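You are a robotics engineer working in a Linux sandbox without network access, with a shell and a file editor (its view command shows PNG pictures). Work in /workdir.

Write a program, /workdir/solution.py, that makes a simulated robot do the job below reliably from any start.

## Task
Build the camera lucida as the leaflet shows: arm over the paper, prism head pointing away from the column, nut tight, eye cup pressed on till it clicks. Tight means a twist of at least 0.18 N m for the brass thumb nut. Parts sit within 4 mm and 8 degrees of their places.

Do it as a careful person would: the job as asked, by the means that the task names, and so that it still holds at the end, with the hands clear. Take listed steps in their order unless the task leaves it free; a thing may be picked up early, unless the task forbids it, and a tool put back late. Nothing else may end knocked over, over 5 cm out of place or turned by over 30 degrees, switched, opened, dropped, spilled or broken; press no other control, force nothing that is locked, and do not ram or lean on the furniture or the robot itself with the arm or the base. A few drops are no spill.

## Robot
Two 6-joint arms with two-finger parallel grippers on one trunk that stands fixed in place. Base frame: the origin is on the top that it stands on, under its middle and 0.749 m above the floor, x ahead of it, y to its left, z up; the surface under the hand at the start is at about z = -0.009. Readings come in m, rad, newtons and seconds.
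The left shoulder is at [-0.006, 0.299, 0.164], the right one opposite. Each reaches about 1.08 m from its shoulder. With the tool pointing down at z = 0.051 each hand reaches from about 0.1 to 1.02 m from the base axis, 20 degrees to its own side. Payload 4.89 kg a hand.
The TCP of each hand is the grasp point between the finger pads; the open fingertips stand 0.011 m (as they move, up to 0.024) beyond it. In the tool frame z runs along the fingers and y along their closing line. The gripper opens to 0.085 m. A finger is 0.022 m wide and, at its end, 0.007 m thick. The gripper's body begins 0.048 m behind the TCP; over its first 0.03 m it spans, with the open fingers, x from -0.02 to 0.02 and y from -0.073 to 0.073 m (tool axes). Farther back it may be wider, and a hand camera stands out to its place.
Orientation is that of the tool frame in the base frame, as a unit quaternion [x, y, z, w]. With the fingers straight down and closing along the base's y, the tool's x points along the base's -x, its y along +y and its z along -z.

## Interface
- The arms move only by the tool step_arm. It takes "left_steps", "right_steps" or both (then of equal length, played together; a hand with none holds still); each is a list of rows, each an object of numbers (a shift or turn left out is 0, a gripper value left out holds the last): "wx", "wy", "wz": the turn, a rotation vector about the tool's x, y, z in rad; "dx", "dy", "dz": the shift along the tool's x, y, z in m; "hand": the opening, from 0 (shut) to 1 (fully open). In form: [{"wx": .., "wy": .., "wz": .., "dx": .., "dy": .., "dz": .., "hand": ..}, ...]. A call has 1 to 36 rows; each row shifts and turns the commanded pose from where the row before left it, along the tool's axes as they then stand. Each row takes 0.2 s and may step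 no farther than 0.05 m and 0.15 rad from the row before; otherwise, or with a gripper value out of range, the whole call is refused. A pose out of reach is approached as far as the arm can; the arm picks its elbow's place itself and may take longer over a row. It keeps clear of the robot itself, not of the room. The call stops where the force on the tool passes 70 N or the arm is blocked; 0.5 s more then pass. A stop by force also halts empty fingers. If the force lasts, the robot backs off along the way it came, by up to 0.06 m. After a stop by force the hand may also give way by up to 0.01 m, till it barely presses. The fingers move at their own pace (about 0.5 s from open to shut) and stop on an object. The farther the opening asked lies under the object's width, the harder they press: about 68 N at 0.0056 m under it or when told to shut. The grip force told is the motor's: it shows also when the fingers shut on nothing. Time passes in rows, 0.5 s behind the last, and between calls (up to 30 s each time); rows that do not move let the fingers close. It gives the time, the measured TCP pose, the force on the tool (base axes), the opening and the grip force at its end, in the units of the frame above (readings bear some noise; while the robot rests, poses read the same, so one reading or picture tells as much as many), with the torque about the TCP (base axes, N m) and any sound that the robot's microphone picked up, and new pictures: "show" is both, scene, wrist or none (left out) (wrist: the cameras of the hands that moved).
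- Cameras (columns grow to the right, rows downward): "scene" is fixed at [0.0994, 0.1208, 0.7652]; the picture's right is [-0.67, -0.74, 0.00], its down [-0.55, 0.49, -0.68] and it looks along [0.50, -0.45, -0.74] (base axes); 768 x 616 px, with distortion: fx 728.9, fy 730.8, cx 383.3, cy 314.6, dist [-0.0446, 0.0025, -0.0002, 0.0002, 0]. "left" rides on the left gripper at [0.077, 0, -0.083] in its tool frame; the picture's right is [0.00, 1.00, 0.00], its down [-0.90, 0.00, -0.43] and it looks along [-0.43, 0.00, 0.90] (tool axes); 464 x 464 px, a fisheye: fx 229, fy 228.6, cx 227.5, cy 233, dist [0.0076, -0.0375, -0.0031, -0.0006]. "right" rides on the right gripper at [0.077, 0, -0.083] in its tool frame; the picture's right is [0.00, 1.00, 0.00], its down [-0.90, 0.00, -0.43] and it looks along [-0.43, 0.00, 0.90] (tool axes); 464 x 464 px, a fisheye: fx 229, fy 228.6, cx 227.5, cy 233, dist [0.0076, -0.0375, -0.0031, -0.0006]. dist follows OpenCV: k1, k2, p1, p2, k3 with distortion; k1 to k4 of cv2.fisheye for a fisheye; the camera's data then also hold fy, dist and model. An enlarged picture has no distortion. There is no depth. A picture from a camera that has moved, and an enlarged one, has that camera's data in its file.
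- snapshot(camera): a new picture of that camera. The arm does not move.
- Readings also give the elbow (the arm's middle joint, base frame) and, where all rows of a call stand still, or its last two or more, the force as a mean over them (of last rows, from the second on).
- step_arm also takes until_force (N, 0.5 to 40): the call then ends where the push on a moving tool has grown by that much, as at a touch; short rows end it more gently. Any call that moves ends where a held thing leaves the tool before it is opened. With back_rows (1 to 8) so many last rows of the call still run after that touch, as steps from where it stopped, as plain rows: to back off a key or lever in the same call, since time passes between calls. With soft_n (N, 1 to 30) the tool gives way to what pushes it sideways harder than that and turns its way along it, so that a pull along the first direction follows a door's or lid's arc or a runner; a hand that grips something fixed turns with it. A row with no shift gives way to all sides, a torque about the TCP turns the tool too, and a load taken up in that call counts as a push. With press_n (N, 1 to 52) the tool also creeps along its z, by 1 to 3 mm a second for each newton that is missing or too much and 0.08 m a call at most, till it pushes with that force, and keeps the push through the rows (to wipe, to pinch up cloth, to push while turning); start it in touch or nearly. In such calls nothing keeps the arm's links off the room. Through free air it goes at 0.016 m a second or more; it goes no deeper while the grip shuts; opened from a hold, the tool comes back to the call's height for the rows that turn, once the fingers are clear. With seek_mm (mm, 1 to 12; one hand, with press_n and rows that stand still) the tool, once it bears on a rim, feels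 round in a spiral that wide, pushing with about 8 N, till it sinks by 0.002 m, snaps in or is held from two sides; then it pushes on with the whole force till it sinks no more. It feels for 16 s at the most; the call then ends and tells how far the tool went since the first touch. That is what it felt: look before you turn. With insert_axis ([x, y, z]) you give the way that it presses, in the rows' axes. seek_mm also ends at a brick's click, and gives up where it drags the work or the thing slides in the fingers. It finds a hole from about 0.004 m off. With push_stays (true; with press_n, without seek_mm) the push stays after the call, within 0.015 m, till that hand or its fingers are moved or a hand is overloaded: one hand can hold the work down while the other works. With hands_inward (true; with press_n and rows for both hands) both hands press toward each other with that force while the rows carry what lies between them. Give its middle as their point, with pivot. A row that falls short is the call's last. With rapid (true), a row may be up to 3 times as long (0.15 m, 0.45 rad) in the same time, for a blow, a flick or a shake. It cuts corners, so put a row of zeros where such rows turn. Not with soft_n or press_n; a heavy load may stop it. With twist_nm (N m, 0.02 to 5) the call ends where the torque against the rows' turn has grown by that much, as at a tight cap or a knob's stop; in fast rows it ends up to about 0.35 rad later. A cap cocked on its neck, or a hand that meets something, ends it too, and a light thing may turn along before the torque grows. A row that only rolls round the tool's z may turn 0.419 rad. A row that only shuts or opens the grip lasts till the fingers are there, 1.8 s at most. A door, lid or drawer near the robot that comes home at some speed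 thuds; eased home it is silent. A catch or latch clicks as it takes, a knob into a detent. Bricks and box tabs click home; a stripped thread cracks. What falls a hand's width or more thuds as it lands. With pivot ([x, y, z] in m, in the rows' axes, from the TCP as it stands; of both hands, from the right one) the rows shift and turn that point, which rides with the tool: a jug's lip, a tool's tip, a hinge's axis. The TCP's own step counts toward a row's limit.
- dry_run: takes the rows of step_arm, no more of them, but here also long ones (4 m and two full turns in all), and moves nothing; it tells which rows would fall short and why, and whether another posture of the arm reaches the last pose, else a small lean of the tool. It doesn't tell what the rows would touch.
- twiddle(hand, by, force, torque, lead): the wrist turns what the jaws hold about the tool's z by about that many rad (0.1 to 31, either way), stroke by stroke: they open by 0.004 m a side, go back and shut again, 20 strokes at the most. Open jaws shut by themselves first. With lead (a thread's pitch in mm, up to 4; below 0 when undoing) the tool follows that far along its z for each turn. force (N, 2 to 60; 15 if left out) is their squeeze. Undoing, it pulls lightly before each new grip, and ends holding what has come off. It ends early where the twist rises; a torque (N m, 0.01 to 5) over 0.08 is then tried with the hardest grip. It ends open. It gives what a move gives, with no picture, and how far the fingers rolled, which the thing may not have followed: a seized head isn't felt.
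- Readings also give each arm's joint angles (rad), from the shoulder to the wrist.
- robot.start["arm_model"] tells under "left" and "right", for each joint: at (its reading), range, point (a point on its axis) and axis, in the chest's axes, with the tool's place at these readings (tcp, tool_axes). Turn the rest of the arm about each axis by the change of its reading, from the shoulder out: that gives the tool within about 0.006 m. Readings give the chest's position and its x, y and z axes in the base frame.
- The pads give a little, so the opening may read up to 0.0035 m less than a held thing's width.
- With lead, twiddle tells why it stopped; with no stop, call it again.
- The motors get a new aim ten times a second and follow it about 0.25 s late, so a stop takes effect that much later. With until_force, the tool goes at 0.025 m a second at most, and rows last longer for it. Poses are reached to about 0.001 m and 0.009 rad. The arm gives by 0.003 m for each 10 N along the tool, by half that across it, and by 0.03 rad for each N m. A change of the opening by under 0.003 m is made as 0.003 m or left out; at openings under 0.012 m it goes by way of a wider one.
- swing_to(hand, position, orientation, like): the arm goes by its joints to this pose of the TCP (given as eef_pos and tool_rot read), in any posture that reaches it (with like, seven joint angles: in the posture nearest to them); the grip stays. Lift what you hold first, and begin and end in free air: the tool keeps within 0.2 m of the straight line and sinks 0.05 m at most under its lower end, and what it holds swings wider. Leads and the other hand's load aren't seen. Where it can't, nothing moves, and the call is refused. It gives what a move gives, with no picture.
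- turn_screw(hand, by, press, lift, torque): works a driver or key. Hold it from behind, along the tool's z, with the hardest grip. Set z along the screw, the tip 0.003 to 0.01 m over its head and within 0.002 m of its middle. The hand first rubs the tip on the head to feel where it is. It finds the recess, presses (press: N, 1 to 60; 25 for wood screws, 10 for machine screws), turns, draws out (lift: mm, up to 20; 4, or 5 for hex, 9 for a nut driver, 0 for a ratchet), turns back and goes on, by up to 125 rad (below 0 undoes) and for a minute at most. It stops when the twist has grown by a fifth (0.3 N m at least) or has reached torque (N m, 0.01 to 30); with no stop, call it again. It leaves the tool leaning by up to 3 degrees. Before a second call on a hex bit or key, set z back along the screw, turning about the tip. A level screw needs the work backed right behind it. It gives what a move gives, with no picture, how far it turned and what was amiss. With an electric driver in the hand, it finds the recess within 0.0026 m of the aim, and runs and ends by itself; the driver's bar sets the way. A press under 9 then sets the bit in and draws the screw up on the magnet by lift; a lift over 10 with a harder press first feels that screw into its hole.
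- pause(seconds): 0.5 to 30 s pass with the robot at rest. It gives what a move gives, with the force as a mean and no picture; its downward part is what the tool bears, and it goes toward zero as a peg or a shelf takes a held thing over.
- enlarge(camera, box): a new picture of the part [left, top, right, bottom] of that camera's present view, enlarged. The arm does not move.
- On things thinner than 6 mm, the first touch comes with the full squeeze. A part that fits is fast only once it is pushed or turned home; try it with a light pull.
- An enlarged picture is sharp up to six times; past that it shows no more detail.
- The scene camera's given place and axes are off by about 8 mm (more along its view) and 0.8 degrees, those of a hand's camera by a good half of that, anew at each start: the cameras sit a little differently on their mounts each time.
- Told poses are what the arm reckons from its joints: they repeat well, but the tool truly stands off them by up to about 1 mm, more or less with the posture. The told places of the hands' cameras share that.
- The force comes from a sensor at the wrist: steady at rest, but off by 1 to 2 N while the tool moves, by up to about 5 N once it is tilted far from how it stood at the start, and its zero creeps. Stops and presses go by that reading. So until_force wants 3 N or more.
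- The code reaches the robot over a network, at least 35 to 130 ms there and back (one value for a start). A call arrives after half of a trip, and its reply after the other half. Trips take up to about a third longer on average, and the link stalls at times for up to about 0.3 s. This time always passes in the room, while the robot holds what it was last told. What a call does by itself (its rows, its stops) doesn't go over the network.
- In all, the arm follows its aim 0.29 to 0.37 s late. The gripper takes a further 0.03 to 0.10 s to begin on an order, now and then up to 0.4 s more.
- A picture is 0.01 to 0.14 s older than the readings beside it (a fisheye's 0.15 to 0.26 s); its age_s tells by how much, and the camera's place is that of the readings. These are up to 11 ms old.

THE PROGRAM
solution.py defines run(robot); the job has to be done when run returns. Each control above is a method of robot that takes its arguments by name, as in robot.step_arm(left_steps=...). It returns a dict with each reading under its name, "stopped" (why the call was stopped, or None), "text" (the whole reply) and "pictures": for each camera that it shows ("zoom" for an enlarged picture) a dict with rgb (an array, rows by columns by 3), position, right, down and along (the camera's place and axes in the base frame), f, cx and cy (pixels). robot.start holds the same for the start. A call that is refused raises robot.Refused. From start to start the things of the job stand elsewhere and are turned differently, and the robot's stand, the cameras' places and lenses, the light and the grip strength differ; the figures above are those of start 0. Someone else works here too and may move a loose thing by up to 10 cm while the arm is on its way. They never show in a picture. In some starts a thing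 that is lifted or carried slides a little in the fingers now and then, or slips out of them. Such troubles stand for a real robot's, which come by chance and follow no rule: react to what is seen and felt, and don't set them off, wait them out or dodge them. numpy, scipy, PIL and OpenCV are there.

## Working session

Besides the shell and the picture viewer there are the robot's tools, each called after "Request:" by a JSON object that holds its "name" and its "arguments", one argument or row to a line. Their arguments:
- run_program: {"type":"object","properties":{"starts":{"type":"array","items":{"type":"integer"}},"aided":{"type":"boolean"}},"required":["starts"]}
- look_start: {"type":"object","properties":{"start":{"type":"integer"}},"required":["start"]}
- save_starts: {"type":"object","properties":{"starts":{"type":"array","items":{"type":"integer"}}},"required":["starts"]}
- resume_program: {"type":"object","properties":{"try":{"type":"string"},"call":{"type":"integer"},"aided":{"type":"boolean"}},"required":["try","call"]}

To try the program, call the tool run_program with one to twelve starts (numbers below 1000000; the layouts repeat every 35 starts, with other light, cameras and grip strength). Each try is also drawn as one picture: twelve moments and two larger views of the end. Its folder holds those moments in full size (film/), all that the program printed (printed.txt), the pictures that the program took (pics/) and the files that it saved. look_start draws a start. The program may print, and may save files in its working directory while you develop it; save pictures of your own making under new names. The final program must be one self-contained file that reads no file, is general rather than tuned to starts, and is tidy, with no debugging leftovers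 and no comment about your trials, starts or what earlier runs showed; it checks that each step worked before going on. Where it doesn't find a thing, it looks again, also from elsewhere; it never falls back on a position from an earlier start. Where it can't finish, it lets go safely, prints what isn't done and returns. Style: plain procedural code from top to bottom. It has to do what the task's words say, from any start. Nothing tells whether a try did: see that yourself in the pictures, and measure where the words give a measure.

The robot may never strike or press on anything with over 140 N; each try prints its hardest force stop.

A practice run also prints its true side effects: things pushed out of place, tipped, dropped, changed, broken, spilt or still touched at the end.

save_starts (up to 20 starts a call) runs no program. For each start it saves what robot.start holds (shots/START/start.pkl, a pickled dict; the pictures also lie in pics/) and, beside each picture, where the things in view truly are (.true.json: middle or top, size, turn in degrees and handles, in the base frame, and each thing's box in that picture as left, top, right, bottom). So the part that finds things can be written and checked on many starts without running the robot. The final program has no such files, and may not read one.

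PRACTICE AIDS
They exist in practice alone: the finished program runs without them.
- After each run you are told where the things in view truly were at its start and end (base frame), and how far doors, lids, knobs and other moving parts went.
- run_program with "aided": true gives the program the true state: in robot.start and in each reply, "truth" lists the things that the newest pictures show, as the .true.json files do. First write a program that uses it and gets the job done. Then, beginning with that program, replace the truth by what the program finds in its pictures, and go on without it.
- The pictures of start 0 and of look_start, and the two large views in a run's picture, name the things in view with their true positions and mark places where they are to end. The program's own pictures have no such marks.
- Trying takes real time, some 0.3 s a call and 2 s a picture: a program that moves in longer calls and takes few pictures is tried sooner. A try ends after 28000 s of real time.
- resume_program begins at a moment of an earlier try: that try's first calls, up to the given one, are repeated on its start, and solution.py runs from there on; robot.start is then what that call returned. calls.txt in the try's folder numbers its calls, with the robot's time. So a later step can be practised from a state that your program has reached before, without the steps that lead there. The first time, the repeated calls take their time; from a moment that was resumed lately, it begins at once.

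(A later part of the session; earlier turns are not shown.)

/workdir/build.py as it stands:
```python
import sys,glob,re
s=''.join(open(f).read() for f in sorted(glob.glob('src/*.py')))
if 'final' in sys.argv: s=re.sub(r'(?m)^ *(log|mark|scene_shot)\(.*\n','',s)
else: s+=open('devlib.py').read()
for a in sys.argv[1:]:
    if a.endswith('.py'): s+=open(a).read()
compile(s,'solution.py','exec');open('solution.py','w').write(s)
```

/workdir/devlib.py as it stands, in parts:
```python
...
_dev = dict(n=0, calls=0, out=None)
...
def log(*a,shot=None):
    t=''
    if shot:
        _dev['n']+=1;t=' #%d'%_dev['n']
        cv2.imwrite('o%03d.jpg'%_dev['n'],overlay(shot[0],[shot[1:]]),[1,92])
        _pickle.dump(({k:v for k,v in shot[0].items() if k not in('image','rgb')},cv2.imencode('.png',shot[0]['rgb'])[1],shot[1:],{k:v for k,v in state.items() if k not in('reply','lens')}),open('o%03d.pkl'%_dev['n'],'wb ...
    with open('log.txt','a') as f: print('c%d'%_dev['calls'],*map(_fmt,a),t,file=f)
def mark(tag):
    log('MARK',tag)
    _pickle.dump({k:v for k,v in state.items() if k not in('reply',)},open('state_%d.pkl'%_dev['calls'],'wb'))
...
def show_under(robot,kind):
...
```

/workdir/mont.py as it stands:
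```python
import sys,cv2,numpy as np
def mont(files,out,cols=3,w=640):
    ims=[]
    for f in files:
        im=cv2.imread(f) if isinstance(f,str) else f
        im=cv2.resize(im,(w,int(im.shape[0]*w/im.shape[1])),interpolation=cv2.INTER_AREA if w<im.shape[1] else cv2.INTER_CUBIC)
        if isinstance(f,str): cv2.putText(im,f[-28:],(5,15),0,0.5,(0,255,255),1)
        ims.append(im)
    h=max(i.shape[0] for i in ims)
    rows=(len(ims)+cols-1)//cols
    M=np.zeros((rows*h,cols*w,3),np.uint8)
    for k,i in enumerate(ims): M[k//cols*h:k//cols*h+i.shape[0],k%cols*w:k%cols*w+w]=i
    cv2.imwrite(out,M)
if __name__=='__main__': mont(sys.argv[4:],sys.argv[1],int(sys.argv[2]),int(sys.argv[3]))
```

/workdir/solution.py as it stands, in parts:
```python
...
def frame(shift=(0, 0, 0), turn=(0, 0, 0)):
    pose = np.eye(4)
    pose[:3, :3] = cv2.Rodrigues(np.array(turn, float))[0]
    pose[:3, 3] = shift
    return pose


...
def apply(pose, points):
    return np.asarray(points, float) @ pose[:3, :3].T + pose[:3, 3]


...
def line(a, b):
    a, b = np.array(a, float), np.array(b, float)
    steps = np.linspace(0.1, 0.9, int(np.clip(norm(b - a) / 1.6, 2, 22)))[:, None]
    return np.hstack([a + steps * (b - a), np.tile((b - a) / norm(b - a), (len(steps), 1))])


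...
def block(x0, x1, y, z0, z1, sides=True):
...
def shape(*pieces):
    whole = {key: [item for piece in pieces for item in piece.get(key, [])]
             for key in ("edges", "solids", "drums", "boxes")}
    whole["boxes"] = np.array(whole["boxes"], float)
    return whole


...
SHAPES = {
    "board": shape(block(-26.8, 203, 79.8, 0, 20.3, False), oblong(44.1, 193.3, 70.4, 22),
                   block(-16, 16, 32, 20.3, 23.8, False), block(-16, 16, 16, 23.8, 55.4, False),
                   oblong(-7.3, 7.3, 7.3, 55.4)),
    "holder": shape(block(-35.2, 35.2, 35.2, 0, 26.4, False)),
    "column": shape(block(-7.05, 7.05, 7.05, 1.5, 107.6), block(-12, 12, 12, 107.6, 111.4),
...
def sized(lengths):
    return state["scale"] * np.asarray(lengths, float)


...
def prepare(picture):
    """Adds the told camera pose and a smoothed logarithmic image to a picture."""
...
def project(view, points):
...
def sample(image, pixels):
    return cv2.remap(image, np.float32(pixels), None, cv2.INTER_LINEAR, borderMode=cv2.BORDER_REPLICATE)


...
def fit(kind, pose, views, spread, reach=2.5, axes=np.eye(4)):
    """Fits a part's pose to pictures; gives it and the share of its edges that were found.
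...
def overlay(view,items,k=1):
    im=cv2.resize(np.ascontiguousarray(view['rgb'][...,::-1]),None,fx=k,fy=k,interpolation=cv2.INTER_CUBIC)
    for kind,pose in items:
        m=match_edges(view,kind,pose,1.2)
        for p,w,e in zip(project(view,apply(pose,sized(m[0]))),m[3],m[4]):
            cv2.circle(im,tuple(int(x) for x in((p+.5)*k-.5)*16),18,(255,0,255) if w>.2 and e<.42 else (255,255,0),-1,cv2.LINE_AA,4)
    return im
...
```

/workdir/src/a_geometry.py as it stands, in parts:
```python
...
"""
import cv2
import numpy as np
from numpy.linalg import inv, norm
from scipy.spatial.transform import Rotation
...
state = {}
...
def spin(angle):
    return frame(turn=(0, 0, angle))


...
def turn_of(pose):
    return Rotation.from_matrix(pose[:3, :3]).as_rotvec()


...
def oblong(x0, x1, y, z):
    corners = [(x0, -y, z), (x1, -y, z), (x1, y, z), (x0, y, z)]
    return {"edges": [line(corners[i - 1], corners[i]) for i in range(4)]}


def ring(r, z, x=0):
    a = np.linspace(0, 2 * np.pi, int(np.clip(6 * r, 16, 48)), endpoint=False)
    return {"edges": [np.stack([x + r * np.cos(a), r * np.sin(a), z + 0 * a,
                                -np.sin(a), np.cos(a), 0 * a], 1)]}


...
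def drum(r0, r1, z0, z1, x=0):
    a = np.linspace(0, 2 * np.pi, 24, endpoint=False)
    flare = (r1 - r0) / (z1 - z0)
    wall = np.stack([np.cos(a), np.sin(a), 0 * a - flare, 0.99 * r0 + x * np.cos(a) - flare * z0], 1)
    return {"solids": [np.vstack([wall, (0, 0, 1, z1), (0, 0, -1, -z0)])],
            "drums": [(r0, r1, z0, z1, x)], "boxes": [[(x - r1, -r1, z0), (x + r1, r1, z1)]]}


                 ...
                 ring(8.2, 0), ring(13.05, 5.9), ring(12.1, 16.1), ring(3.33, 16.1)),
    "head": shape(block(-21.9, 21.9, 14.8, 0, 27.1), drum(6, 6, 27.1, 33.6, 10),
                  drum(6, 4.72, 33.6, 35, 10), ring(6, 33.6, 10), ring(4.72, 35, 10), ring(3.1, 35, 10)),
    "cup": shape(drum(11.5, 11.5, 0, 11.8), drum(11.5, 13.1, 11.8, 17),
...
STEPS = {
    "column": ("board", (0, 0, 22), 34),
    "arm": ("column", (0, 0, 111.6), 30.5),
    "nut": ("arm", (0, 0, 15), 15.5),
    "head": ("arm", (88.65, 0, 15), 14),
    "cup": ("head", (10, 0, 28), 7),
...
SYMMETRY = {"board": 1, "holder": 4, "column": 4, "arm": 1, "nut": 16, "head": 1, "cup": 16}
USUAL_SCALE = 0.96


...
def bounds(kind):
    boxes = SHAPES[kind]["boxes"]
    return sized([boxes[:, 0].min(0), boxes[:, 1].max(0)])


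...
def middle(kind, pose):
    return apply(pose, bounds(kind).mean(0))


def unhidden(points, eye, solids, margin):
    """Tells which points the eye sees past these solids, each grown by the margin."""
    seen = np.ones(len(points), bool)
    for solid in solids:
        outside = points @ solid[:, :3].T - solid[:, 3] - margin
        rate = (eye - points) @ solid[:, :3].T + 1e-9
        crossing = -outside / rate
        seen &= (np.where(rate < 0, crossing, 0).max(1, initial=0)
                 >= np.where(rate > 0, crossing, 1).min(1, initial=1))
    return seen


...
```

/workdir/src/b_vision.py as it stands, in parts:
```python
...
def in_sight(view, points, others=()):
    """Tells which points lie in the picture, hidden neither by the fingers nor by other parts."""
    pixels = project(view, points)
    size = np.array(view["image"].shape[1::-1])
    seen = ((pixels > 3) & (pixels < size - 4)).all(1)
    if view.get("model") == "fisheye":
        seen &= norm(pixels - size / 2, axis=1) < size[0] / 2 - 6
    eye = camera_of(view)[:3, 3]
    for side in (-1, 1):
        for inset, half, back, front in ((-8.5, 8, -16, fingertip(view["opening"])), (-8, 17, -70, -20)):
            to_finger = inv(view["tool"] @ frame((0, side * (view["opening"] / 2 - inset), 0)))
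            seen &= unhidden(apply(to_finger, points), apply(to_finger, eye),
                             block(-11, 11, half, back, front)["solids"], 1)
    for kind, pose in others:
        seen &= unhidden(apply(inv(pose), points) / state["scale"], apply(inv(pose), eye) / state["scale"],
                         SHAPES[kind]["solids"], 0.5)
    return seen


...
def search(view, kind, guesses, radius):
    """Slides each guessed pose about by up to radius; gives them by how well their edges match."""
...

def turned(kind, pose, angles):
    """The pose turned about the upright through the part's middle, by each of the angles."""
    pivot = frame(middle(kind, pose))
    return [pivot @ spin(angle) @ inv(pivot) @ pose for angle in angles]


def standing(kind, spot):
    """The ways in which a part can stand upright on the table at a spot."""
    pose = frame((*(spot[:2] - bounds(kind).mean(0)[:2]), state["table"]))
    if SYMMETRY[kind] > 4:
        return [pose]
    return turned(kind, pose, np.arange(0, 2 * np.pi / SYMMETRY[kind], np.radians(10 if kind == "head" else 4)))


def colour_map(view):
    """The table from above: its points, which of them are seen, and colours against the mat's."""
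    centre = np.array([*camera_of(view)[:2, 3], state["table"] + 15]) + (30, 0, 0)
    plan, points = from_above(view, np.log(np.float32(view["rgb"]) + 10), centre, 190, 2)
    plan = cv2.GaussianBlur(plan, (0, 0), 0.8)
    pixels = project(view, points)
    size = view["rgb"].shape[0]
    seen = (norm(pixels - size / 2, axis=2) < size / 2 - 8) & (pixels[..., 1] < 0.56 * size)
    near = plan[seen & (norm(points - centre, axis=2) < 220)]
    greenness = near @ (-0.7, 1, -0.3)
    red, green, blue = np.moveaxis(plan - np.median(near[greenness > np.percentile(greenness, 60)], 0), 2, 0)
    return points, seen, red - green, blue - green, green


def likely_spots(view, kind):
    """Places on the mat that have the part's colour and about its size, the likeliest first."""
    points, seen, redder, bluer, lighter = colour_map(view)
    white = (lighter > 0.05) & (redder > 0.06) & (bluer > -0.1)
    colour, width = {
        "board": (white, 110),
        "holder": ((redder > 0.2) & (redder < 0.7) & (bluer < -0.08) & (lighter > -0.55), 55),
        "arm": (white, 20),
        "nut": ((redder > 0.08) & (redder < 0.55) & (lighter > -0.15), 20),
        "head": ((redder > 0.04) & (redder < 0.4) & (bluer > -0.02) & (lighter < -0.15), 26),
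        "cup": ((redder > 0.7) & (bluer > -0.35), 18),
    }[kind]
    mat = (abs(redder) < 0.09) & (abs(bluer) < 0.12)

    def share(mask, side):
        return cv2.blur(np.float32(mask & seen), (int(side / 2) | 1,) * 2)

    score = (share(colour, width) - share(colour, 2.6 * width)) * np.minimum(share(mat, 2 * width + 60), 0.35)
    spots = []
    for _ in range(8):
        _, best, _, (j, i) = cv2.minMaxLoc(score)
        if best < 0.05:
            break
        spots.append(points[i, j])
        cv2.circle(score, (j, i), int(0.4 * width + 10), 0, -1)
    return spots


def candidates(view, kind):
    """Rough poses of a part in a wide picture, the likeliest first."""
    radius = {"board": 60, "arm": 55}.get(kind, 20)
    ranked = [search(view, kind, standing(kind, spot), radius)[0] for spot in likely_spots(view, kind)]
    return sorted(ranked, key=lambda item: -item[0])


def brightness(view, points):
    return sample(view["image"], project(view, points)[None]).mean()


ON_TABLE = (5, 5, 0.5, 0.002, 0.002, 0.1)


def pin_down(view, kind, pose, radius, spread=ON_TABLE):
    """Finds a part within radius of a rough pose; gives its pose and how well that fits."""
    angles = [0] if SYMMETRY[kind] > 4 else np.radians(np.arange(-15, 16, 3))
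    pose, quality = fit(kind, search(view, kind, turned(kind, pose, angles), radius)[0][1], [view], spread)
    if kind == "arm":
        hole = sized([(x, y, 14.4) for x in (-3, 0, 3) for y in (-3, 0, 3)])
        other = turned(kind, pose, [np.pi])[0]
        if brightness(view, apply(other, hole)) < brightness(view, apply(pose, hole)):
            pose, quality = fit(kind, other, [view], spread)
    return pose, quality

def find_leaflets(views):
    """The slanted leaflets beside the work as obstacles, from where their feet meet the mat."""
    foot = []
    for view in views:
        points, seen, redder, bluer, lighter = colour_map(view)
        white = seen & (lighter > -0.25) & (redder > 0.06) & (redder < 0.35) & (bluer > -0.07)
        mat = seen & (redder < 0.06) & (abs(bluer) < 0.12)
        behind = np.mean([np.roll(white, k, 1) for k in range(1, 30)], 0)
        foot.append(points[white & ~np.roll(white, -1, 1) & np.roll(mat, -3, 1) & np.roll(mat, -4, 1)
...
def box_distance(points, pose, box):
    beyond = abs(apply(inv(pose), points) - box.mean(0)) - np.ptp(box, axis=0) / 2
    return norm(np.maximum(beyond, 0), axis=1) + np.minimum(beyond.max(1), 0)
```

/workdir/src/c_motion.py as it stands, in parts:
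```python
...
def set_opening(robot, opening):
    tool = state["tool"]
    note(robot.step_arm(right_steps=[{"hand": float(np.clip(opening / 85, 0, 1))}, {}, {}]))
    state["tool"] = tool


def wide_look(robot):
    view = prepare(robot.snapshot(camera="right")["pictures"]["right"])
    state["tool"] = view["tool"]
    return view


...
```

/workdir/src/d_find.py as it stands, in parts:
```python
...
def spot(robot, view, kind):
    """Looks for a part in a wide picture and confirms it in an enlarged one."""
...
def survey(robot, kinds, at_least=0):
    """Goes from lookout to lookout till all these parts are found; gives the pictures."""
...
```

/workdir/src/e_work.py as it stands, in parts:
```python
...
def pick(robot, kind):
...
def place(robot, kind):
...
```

Request:
{"name": "resume_program", "arguments": {
  "try": "011_start0",
  "call": 114,
  "aided": true
}}

```text
start 0: the program crashed; ended at 331 s after 10 calls; force stops 0; side effects: none; picture: runs/012_start0/film.png
truly, at the start (base frame, m): lucida board middle [0.508, -0.392, 0.017], turned 178.0 degrees; brass column middle [0.701, -0.332, 0.062], turned 179.0 degrees; prism arm middle [0.659, -0.206, 0.004], turned 121.0 degrees; prism head middle [0.293, -0.212, 0.007], turned -25.0 degrees; brass thumb nut middle [0.47, -0.227, -0.002], turned -43.0 degrees; eye cup middle [0.324, -0.407, -0.001], turned 43.0 degrees; leaflet middle [0.537, -0.627, 0.125], turned 180.0 degrees; column holder middle [0.701, -0.332, 0.004], turned 179.0 degrees
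truly, at the end (base frame, m): lucida board middle [0.507, -0.392, 0.017], turned 178.0 degrees; brass column middle [0.589, -0.395, 0.077], turned 178.0 degrees; prism arm middle [0.551, -0.394, 0.128], turned 178.0 degrees; prism head middle [0.286, -0.196, 0.007], turned -7.0 degrees; brass thumb nut middle [0.588, -0.395, 0.137], turned -170.0 degrees; eye cup middle [0.324, -0.407, -0.001], turned 43.0 degrees; column holder middle [0.701, -0.332, 0.004], turned 179.0 degrees
Traceback (most recent call last):
  File "solution.py", line 878, in run
    _run(_Spy(robot))
    ~~~~^^^^^^^^^^^^^
  File "solution.py", line 887, in _run
    mark(kind); pick(robot,kind)
                ~~~~^^^^^^^^^^^^
  File "solution.py", line 758, in pick
    move(robot, [raised(tool, 35)])
    ~~~~^^^^^^^^^^^^^^^^^^^^^^^^^^^
  File "solution.py", line 544, in move
    raise Failed(f"the arm did not arrive ({stopped or 'out of reach'})")
<run_path>.Failed: the arm did not arrive (stopped in row 7 (right hand): the held thing left the tool; the commanded pose is now the measured one)
```

```bash
cd /workdir && cat runs/012_start0/log.txt | cut -c1-1800; cat > r1.py <<'E'
def _run(robot):
    state.clear(); state.update(_pickle.load(open('/workdir/runs/011_start0/state_114.pkl','rb')))
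    r=robot.snapshot(camera='scene'); _dev['scene']=r['pictures']['scene']
    wide_look(robot)
    for kind in ('head','cup'):
        mark(kind)
        for _ in range(3):
            try:
                pick(robot,kind); break
            except Failed as e:
                log('failed',str(e)); state['held']=None; set_opening(robot,85); survey(robot,[kind])
        mark('held '+kind)
        if kind=='head': show_under(robot,kind)
        place(robot,kind)
    r=robot.snapshot(camera='scene'); log(str(r.get('truth')))
E
python3 build.py r1.py
```

```text
c1 [{'name': 'lucida board', 'centre': [0.507, -0.392, 0.017], 'size': [0.214, 0.149, 0.052], 'yaw': 178.0, 'tilt': 0, 'foot_top_z': [-0.009, 0.043]}, {'name': 'brass column', 'centre': [0.589, -0.395, 0.077], 'size': [0.022, 0.022, 0.132], 'yaw': 178.0, 'tilt': 1, 'foot_top_z': [0.011, 0.143]}, {'name': 'prism arm', 'centre': [0.551, -0.394, 0.128], 'size': [0.099, 0.024, 0.027], 'yaw': 178.0, 'tilt': 1, 'foot_top_z': [0.114, 0.142]}, {'name': 'prism head', 'centre': [0.293, -0.212, 0.007], 'size': [0.041, 0.028, 0.033], 'yaw': -25.0, 'tilt': 0, 'foot_top_z': [-0.009, 0.023]}, {'name': 'brass thumb nut', 'centre': [0.588, -0.395, 0.137], 'size': [0.024, 0.024, 0.015], 'yaw': -170.0, 'tilt': 1, 'foot_top_z': [0.129, 0.144]}, {'name': 'eye cup', 'centre': [0.324, -0.407, -0.001], 'size': [0.024, 0.024, 0.016], 'yaw': 43.0, 'tilt': 0, 'foot_top_z': [-0.009, 0.007]}, {'name': 'column holder', 'centre': [0.701, -0.332, 0.004], 'size': [0.065, 0.065, 0.026], 'yaw': 179.0, 'tilt': 0, 'foot_top_z': [-0.009, 0.017]}, {'name': 'leaflet', 'centre': [0.537, -0.627, 0.125], 'size': [0.425, 0.195, 0.268], 'yaw': 180.0, 'tilt': 0, 'foot_top_z': [-0.009, 0.259]}, {'name': 'grid pane', 'centre': [0.905, -0.317, 0.048], 'size': [0.131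, 0.003, 0.106], 'yaw': -84.0, 'tilt': 2, 'foot_top_z': [-0.005, 0.101]}, {'name': 'pane holder', 'centre': [0.903, -0.317, 0.003], 'size': [0.059, 0.153, 0.024], 'yaw': -174.0, 'tilt': 0, 'foot_top_z': [-0.009, 0.014]}, {'name': 'black thumb nut', 'centre': [0.853, -0.182, -0.002], 'size': [0.024, 0.024, 0.015], 'yaw': -174.0, 'tilt': 0, 'foot_top_z': [-0.009, 0.006]}, {'name': 'black thumb nut', 'centre': [0.919, -0.185, -0.002], 'size': [0.024, 0.024, 0.015], 'yaw': -174.0, 'tilt': 0, 'foot_top_z': [-0.009, 0.006]}] 
c2 MARK head 
c4 dry every row is in reach 
c6 pick head 0.91 <292.80 -211.76 -8.11|-0.0 -0.0 -24.9>  #1
c9 hold head 0.88 opening 27.60 change <0.39 0.04 -1.09|0.9 -0.1 -0.1>  #2
c10   ! {'stopped': 'stopped in row 7 (right hand): the held thing left the tool; the commanded pose is now the measured one', 'stopped in row 7 (right hand)': 'the held thing left the tool; the commanded pose is now the measured one'} 
```

Request:
{"name": "resume_program", "arguments": {
  "try": "011_start0",
  "call": 114,
  "aided": true
}}

```text
start 0: the program crashed; ended at 358 s after 19 calls; force stops 0; side effects: cl head is still touched; picture: runs/013_start0/film.png
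truly, at the start (base frame, m): lucida board middle [0.508, -0.392, 0.017], turned 178.0 degrees; brass column middle [0.701, -0.332, 0.062], turned 179.0 degrees; prism arm middle [0.659, -0.206, 0.004], turned 121.0 degrees; prism head middle [0.293, -0.212, 0.007], turned -25.0 degrees; brass thumb nut middle [0.47, -0.227, -0.002], turned -43.0 degrees; eye cup middle [0.324, -0.407, -0.001], turned 43.0 degrees; leaflet middle [0.537, -0.627, 0.125], turned 180.0 degrees; column holder middle [0.701, -0.332, 0.004], turned 179.0 degrees
truly, at the end (base frame, m): lucida board middle [0.507, -0.392, 0.017], turned 178.0 degrees; brass column middle [0.589, -0.395, 0.077], turned 178.0 degrees; prism arm middle [0.551, -0.394, 0.128], turned 178.0 degrees; prism head middle [0.483, -0.23, 0.246], turned 0.0 degrees; brass thumb nut middle [0.588, -0.395, 0.137], turned -170.0 degrees; eye cup middle [0.324, -0.407, -0.001], turned 43.0 degrees; column holder middle [0.701, -0.332, 0.004], turned 179.0 degrees; leaflet middle [0.537, -0.627, 0.125], turned 180.0 degrees
Traceback (most recent call last):
  File "solution.py", line 878, in run
    _run(_Spy(robot))
    ~~~~^^^^^^^^^^^^^
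  File "solution.py", line 892, in _run
    place(robot,kind)
    ~~~~~^^^^^^^^^^^^
  File "solution.py", line 768, in place
    on_base = inv(state["poses"][base]) @ tool @ state["hold"]
              ~~~~~~~~~~~~~~~~~~~~~~~~~~^~~~~~
ValueError: matmul: Input operand 1 does not have enough dimensions (has 0, gufunc core with signature (n?,k),(k,m?)->(n?,m?) requires 1)
```

```bash
cd /workdir && cat runs/013_start0/log.txt | cut -c1-300; python3 mont.py m1.png 3 500 runs/013_start0/o00[2345].jpg runs/011_start0/o047.jpg runs/011_start0/o046.jpg
```

```text
c2 MARK head 
c4 dry every row is in reach 
c6 pick head 0.88 <292.76 -211.86 -8.13|-0.0 -0.0 -24.9>  #1
c9 hold head 0.86 opening 28.10 change <0.60 0.03 -0.05|-0.9 0.0 0.2>  #2
c11 hold head 0.88 opening 28.10 change <0.05 0.04 0.15|-0.6 -0.0 -0.1>  #3
c11 MARK held head 
c16 scene #4 
c19 hold head 0.88 opening 28.10 change <-0.03 0.02 -0.03|0.3 0.0 -0.0>  #5
```

View /workdir/m1.png

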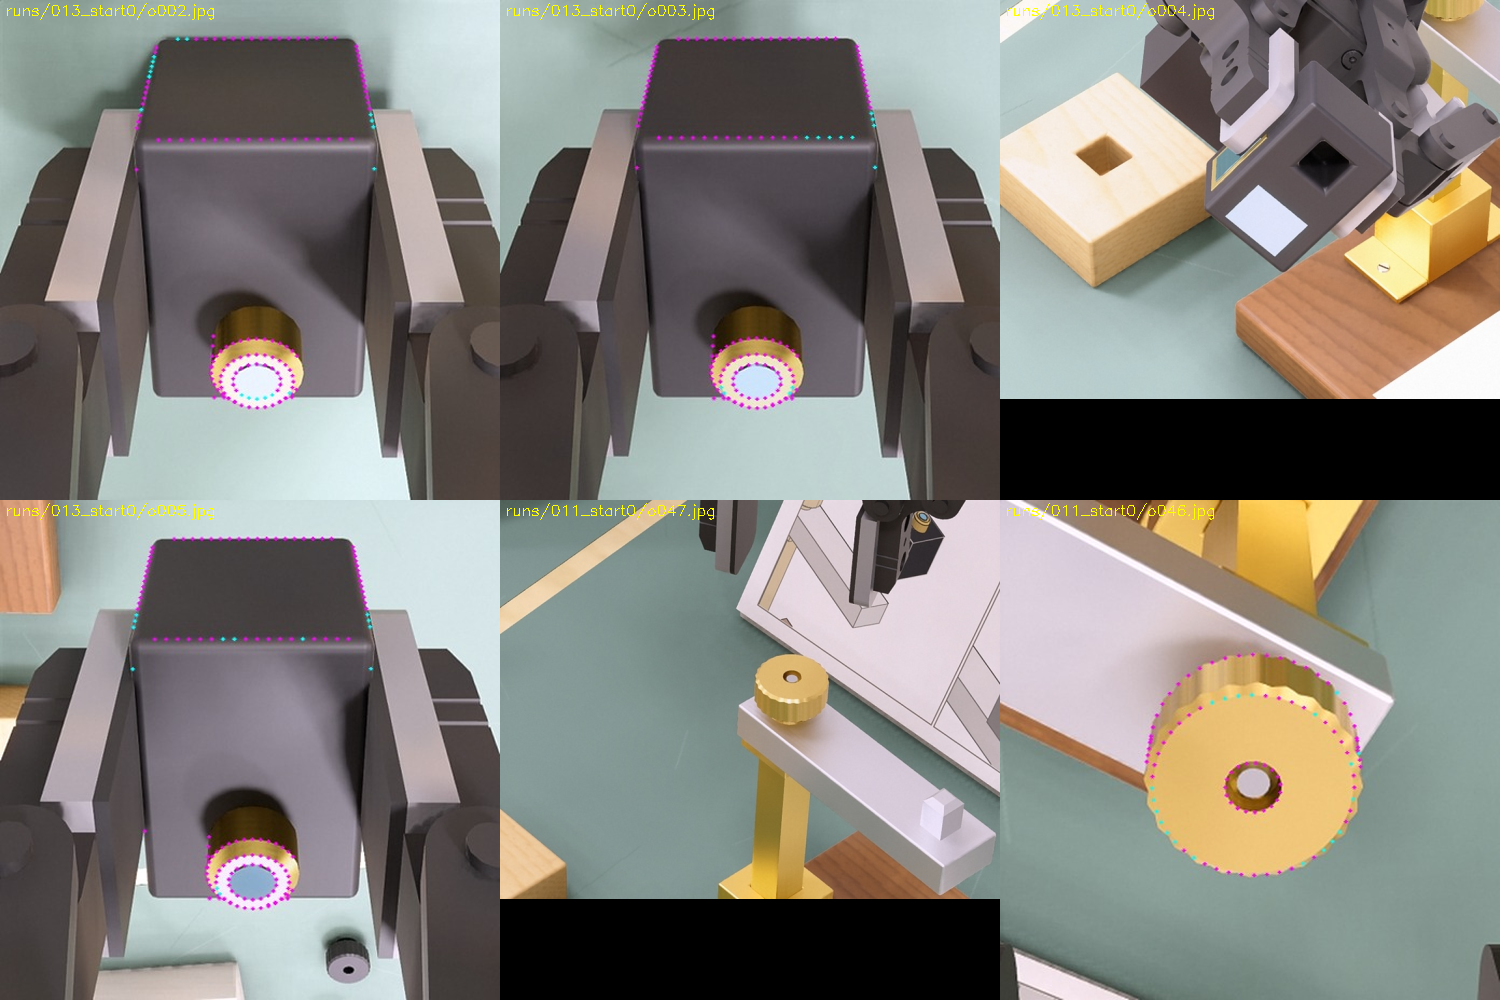

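```bash
cd /workdir && cat > t7.py <<'E'
import pickle,sys
exec(open('solution.py').read())
r,pose,scale=pickle.load(open('runs/013_start0/under_head.pkl','rb'))
state.update(scale=scale,mount=np.eye(4),poses={},opening=85)
print(r['rgb'].shape)
v=prepare(r); v['tool']=frame((0,0,5000))
SHAPES['head']=shape(block(-21.9,21.9,14.8,0,27.1))
best=None
for dx in range(-16,17,4):
  for dy in range(-16,17,4):
    p=frame(dx*np.array(r['right'])+dy*np.array(r['down']))@pose
    p,q=fit('head',p,[v],(8,8,8,.02,.02,.02))
    if best is None or q>best[0]: best=q,p
print(best[0]);p=best[1]
im=overlay(v,[('head',p)])
xs=np.arange(-26,26,.05);ys=np.arange(-18,18,.05)
P=np.stack(np.meshgrid(xs,ys,[0]),-1)[:,:,0]
w=sample(r['rgb'][...,::-1].copy(),project(v,apply(p,sized(P))))
w=np.uint8(255*(w/255.)**.6)
for x in range(-25,26,5): cv2.line(w,(int((x+26)*20),0),(int((x+26)*20),719),(0,255,255),1);cv2.putText(w,str(x),(int((x+26)*20)+2,15),0,.5,(0,0,255))
for y in range(-15,16,5): cv2.line(w,(0,int((y+18)*20)),(1040,int((y+18)*20)),(0,255,255),1)
from mont import mont
mont([im,w],'m1.png',2,900)
E
python3 t7.py
```

```text
(614, 768, 3)
0.7999012
```

View /workdir/m1.png

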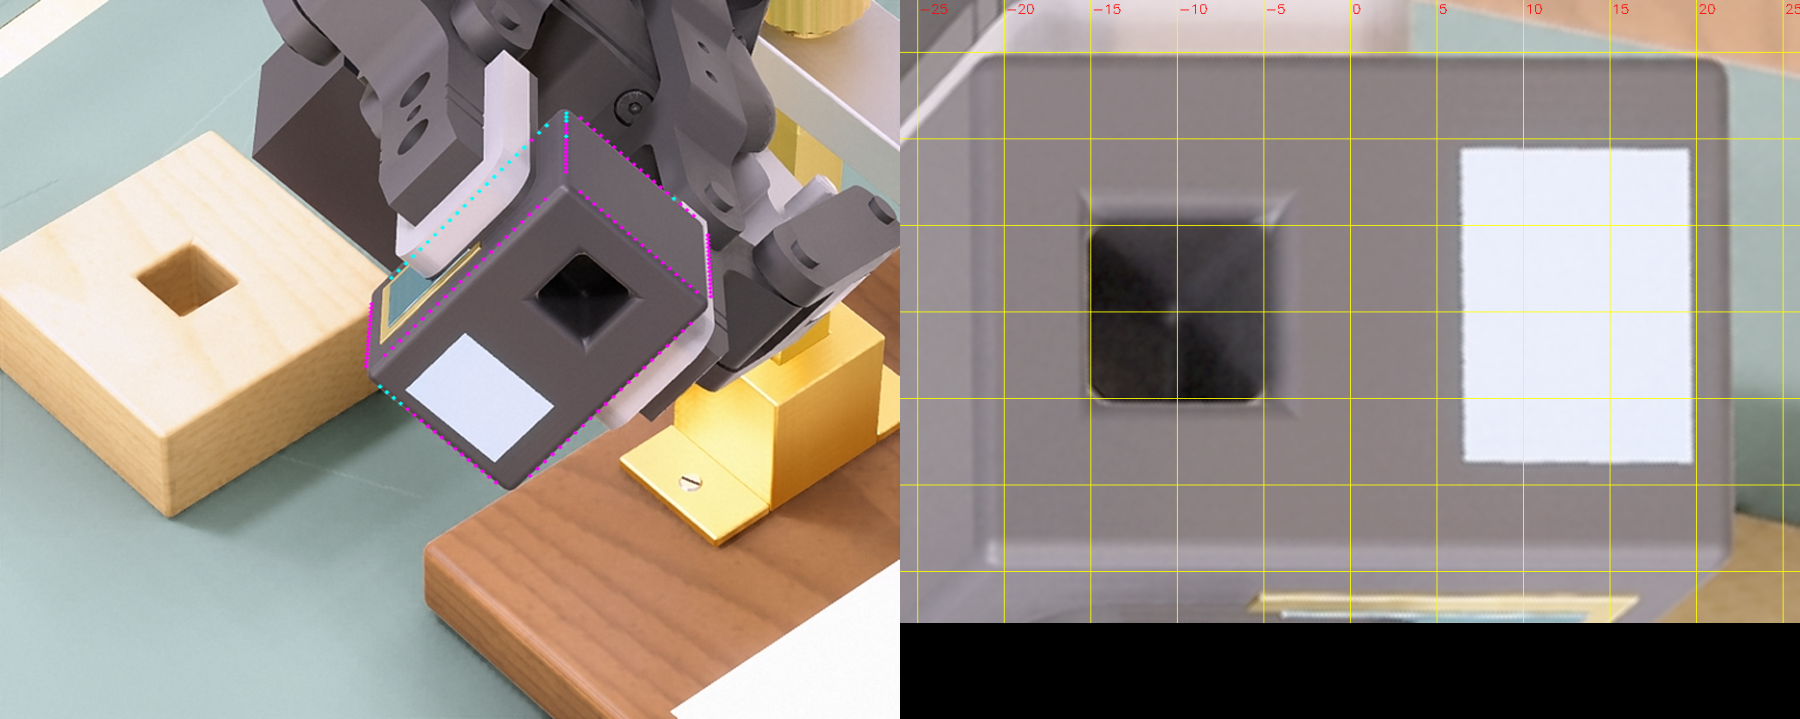

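```bash
cd /workdir && python3 - <<'E'
import pickle,numpy as np
s=pickle.load(open('shots/0/start.pkl','rb'))
m=s['arm_model']['right']
for k in m: print(k,np.round(m[k],3).tolist())
E
cp -r src src_v1
python3 - <<'E'
import re
p='/workdir/src/a_geometry.py'; s=open(p).read()
s=s.replace('''import cv2
import numpy as np
''','''from itertools import combinations_with_replacement, product

import cv2
import numpy as np
''')
s=s.replace('''    "head": shape(block(-21.9, 21.9, 14.8, 0, 27.1), drum(6, 6, 27.1, 33.6, 10),
                  drum(6, 4.72, 33.6, 35, 10), ring(6, 33.6, 10), ring(4.72, 35, 10), ring(3.1, 35, 10)),''',
'''    "head": shape(block(-21.9, 21.9, 14.8, 0, 27.1), oblong(-15.3, -4.7, 5.3, 0), oblong(6.4, 19.6, 9, 0),
                  drum(6, 6, 27.1, 33.6, 10), drum(6, 4.72, 33.6, 35, 10),
                  ring(6, 33.6, 10), ring(4.72, 35, 10), ring(3.1, 35, 10)),''')
s=s.replace('''USUAL_SCALE = 0.96
''','''# The directions in a part that can point up when it rests, the nearest to upright first.
UP = (0, 0, 1)
RESTS = {
    "board": [UP],
    "holder": [UP],
    "column": [(1, 0, 0.047)],
    "arm": [UP, (1, 0, 0), (-1, 0, 0), (0, 1, 0), (0, -1, 0), (0.16, 0, -1)],
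    "nut": [UP, (1, 0, 0), (1, 0, 0.82), (1e-6, 0, -1)],
    "head": [UP, (1, 0, 0), (-1, 0, 0), (0, 1, 0), (0, -1, 0), (0.29, 0, -1)],
    "cup": [UP, (1, 0, 0.09), (1e-6, 0, -1)],
}
USUAL_SCALE = 0.96
''')
s=s.replace('''def unhidden(points''','''def underside(kind, up):
    """How far a part reaches below its origin when this direction in it points up."""
    return -sized(SHAPES[kind]["boxes"] * up).min(1).sum(1).min()


def resting(kind, up, spot):
    """The pose of a part that rests on a spot with this direction in it pointing up."""
    up = np.array(up) / norm(up)
    axis = np.cross(up, UP)
    pose = frame(turn=axis / (norm(axis) + 1e-12) * np.arccos(up[2]))
    return frame(spot + np.r_[-middle(kind, pose)[:2], underside(kind, up)]) @ pose


def turned(kind, pose, angles):
    """The pose turned about the upright through the part's middle, by each of the angles."""
    pivot = frame(middle(kind, pose))
    return [pivot @ spin(angle) @ inv(pivot) @ pose for angle in angles]


def seat_of(kind):
    base, origin, _ = STEPS[kind]
    return state["poses"][base] @ frame(sized(origin))


def unhidden(points''')
open(p,'w').write(s)

p='/workdir/src/b_vision.py'; s=open(p).read()
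a=s.index('def turned(kind'); b=s.index('def colour_map')
s=s[:a]+'''def ways_round(kind, pose):
    """The pose and those that look different when it is turned about the upright."""
    repeats = SYMMETRY[kind] if abs(pose[2, 2]) > 0.99 else 1
    step = np.radians(10 if np.ptp(bounds(kind), axis=0).max() < 50 else 4)
    return turned(kind, pose, [0] if repeats > 4 else np.arange(0, 2 * np.pi / repeats, step))


def rests_near(view, kind, spot, radius):
    """How a part may lie near a spot, with scores: its best turn and the best far from that, by rest."""
    floor = np.r_[spot[:2], state["table"]]
    for thing in ("board", "holder"):
        if kind in STEPS and thing in state["poses"]:
            slab = sized(SHAPES[thing]["boxes"][0])
            if box_distance([np.r_[spot[:2], state["table"] + 10]], state["poses"][thing], slab)[0] < 0:
                floor[2] += slab[1, 2]
    found = []
    for up in RESTS[kind]:
        ranked = search(view, kind, ways_round(kind, resting(kind, up, floor)), radius)
        found += ranked[:1] + [item for item in ranked if norm(turn_of(inv(ranked[0][1]) @ item[1])) > 2][:1]
    return sorted(found, key=lambda item: -item[0])


'''+s[b:]
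s=s.replace('''        "arm": (white, 20),
''','''        "column": ((redder > 0.08) & (redder < 0.55) & (lighter > -0.3), 14),
        "arm": (white, 20),
''')
s=s.replace('''    radius = {"board": 60, "arm": 55}.get(kind, 20)
    ranked = [search(view, kind, standing(kind, spot), radius)[0] for spot in likely_spots(view, kind)]
''','''    radius = 60 if kind in ("board", "column", "arm") else 20
    ranked = [rests_near(view, kind, spot, radius)[0] for spot in likely_spots(view, kind)]
''')
s=s.replace('''    for kind, pose in others:
        seen &=''','''    to_hand = inv(view["tool"])
    seen &= unhidden(apply(to_hand, points), apply(to_hand, eye), block(-150, 25, 50, -150, -48)["solids"], 1)
    for kind, pose in others:
        seen &=''')
a=s.index('def brightness'); b=s.index('def find_leaflets')
s=s[:a]+'''ON_TABLE = (5, 5, 0.5, 0.002, 0.002, 0.1)
ROUGHLY = (8, 8, 10, 0.02, 0.02, 0.1)
ANYHOW = (8, 8, 8, 0.15, 0.15, 0.15)


def pin_down(view, kind, pose, radius, spread):
    """Finds a part within radius of a rough pose; gives its pose and how well that fits."""
    pose = search(view, kind, turned(kind, pose, np.radians(np.arange(-15, 16, 3))), radius)[0][1]
    return fit(kind, fit(kind, pose, [view], spread)[0], [view], spread)


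'''+s[b:]
open(p,'w').write(s)
E
grep -n "brightness" -B3 -A3 src_v1/b_vision.py | head -40; python3 mont.py m1.png 3 600 runs/011_start0/o028.jpg runs/011_start0/o031.jpg runs/011_start0/o035.jpg runs/009_start8/o017.jpg runs/009_start8/o020.jpg runs/009_start8/o034.jpg
```

```text
at [-0.56, -0.021, 0.0, 1.663, 1.643, 1.571, -0.56]
range [[-2.967, 2.967], [-1.658, 1.955], [0.0, 0.0], [0.035, 2.862], [-1.152, 4.765], [-2.967, 2.967], [-3.054, 3.054]]
point [[0.06, -0.42, 0.0], [0.133, -0.303, 0.0], [0.133, -0.303, 0.0], [0.056, -0.409, 0.425], [0.388, -0.617, 0.397], [0.455, -0.509, 0.397], [0.54, -0.563, 0.297]]
axis [[0.0, 0.0, 1.0], [0.531, 0.847, 0.0], [0.0, 0.0, 0.0], [0.531, 0.847, 0.0], [-0.531, -0.847, 0.0], [-0.847, 0.531, -0.001], [0.001, -0.001, -1.0]]
217-    return sorted(ranked, key=lambda item: -item[0])
218-
219-
220:def brightness(view, points):
221-    return sample(view["image"], project(view, points)[None]).mean()
222-
223-
--
231-    if kind == "arm":
232-        hole = sized([(x, y, 14.4) for x in (-3, 0, 3) for y in (-3, 0, 3)])
233-        other = turned(kind, pose, [np.pi])[0]
234:        if brightness(view, apply(other, hole)) < brightness(view, apply(pose, hole)):
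235-            pose, quality = fit(kind, other, [view], spread)
236-    return pose, quality
237-Traceback (most recent call last):
  File "<stdin>", line 4, in <module>
    return _wrapfunc(a, 'round', decimals=decimals, out=out)
    return _wrapit(obj, method, *args, **kwds)
    result = getattr(arr, method)(*args, **kwds)
numpy._core._exceptions._UFuncOutputCastingError: Cannot cast ufunc 'multiply' output from dtype('float64') to dtype('bool') with casting rule 'same_kind'
```

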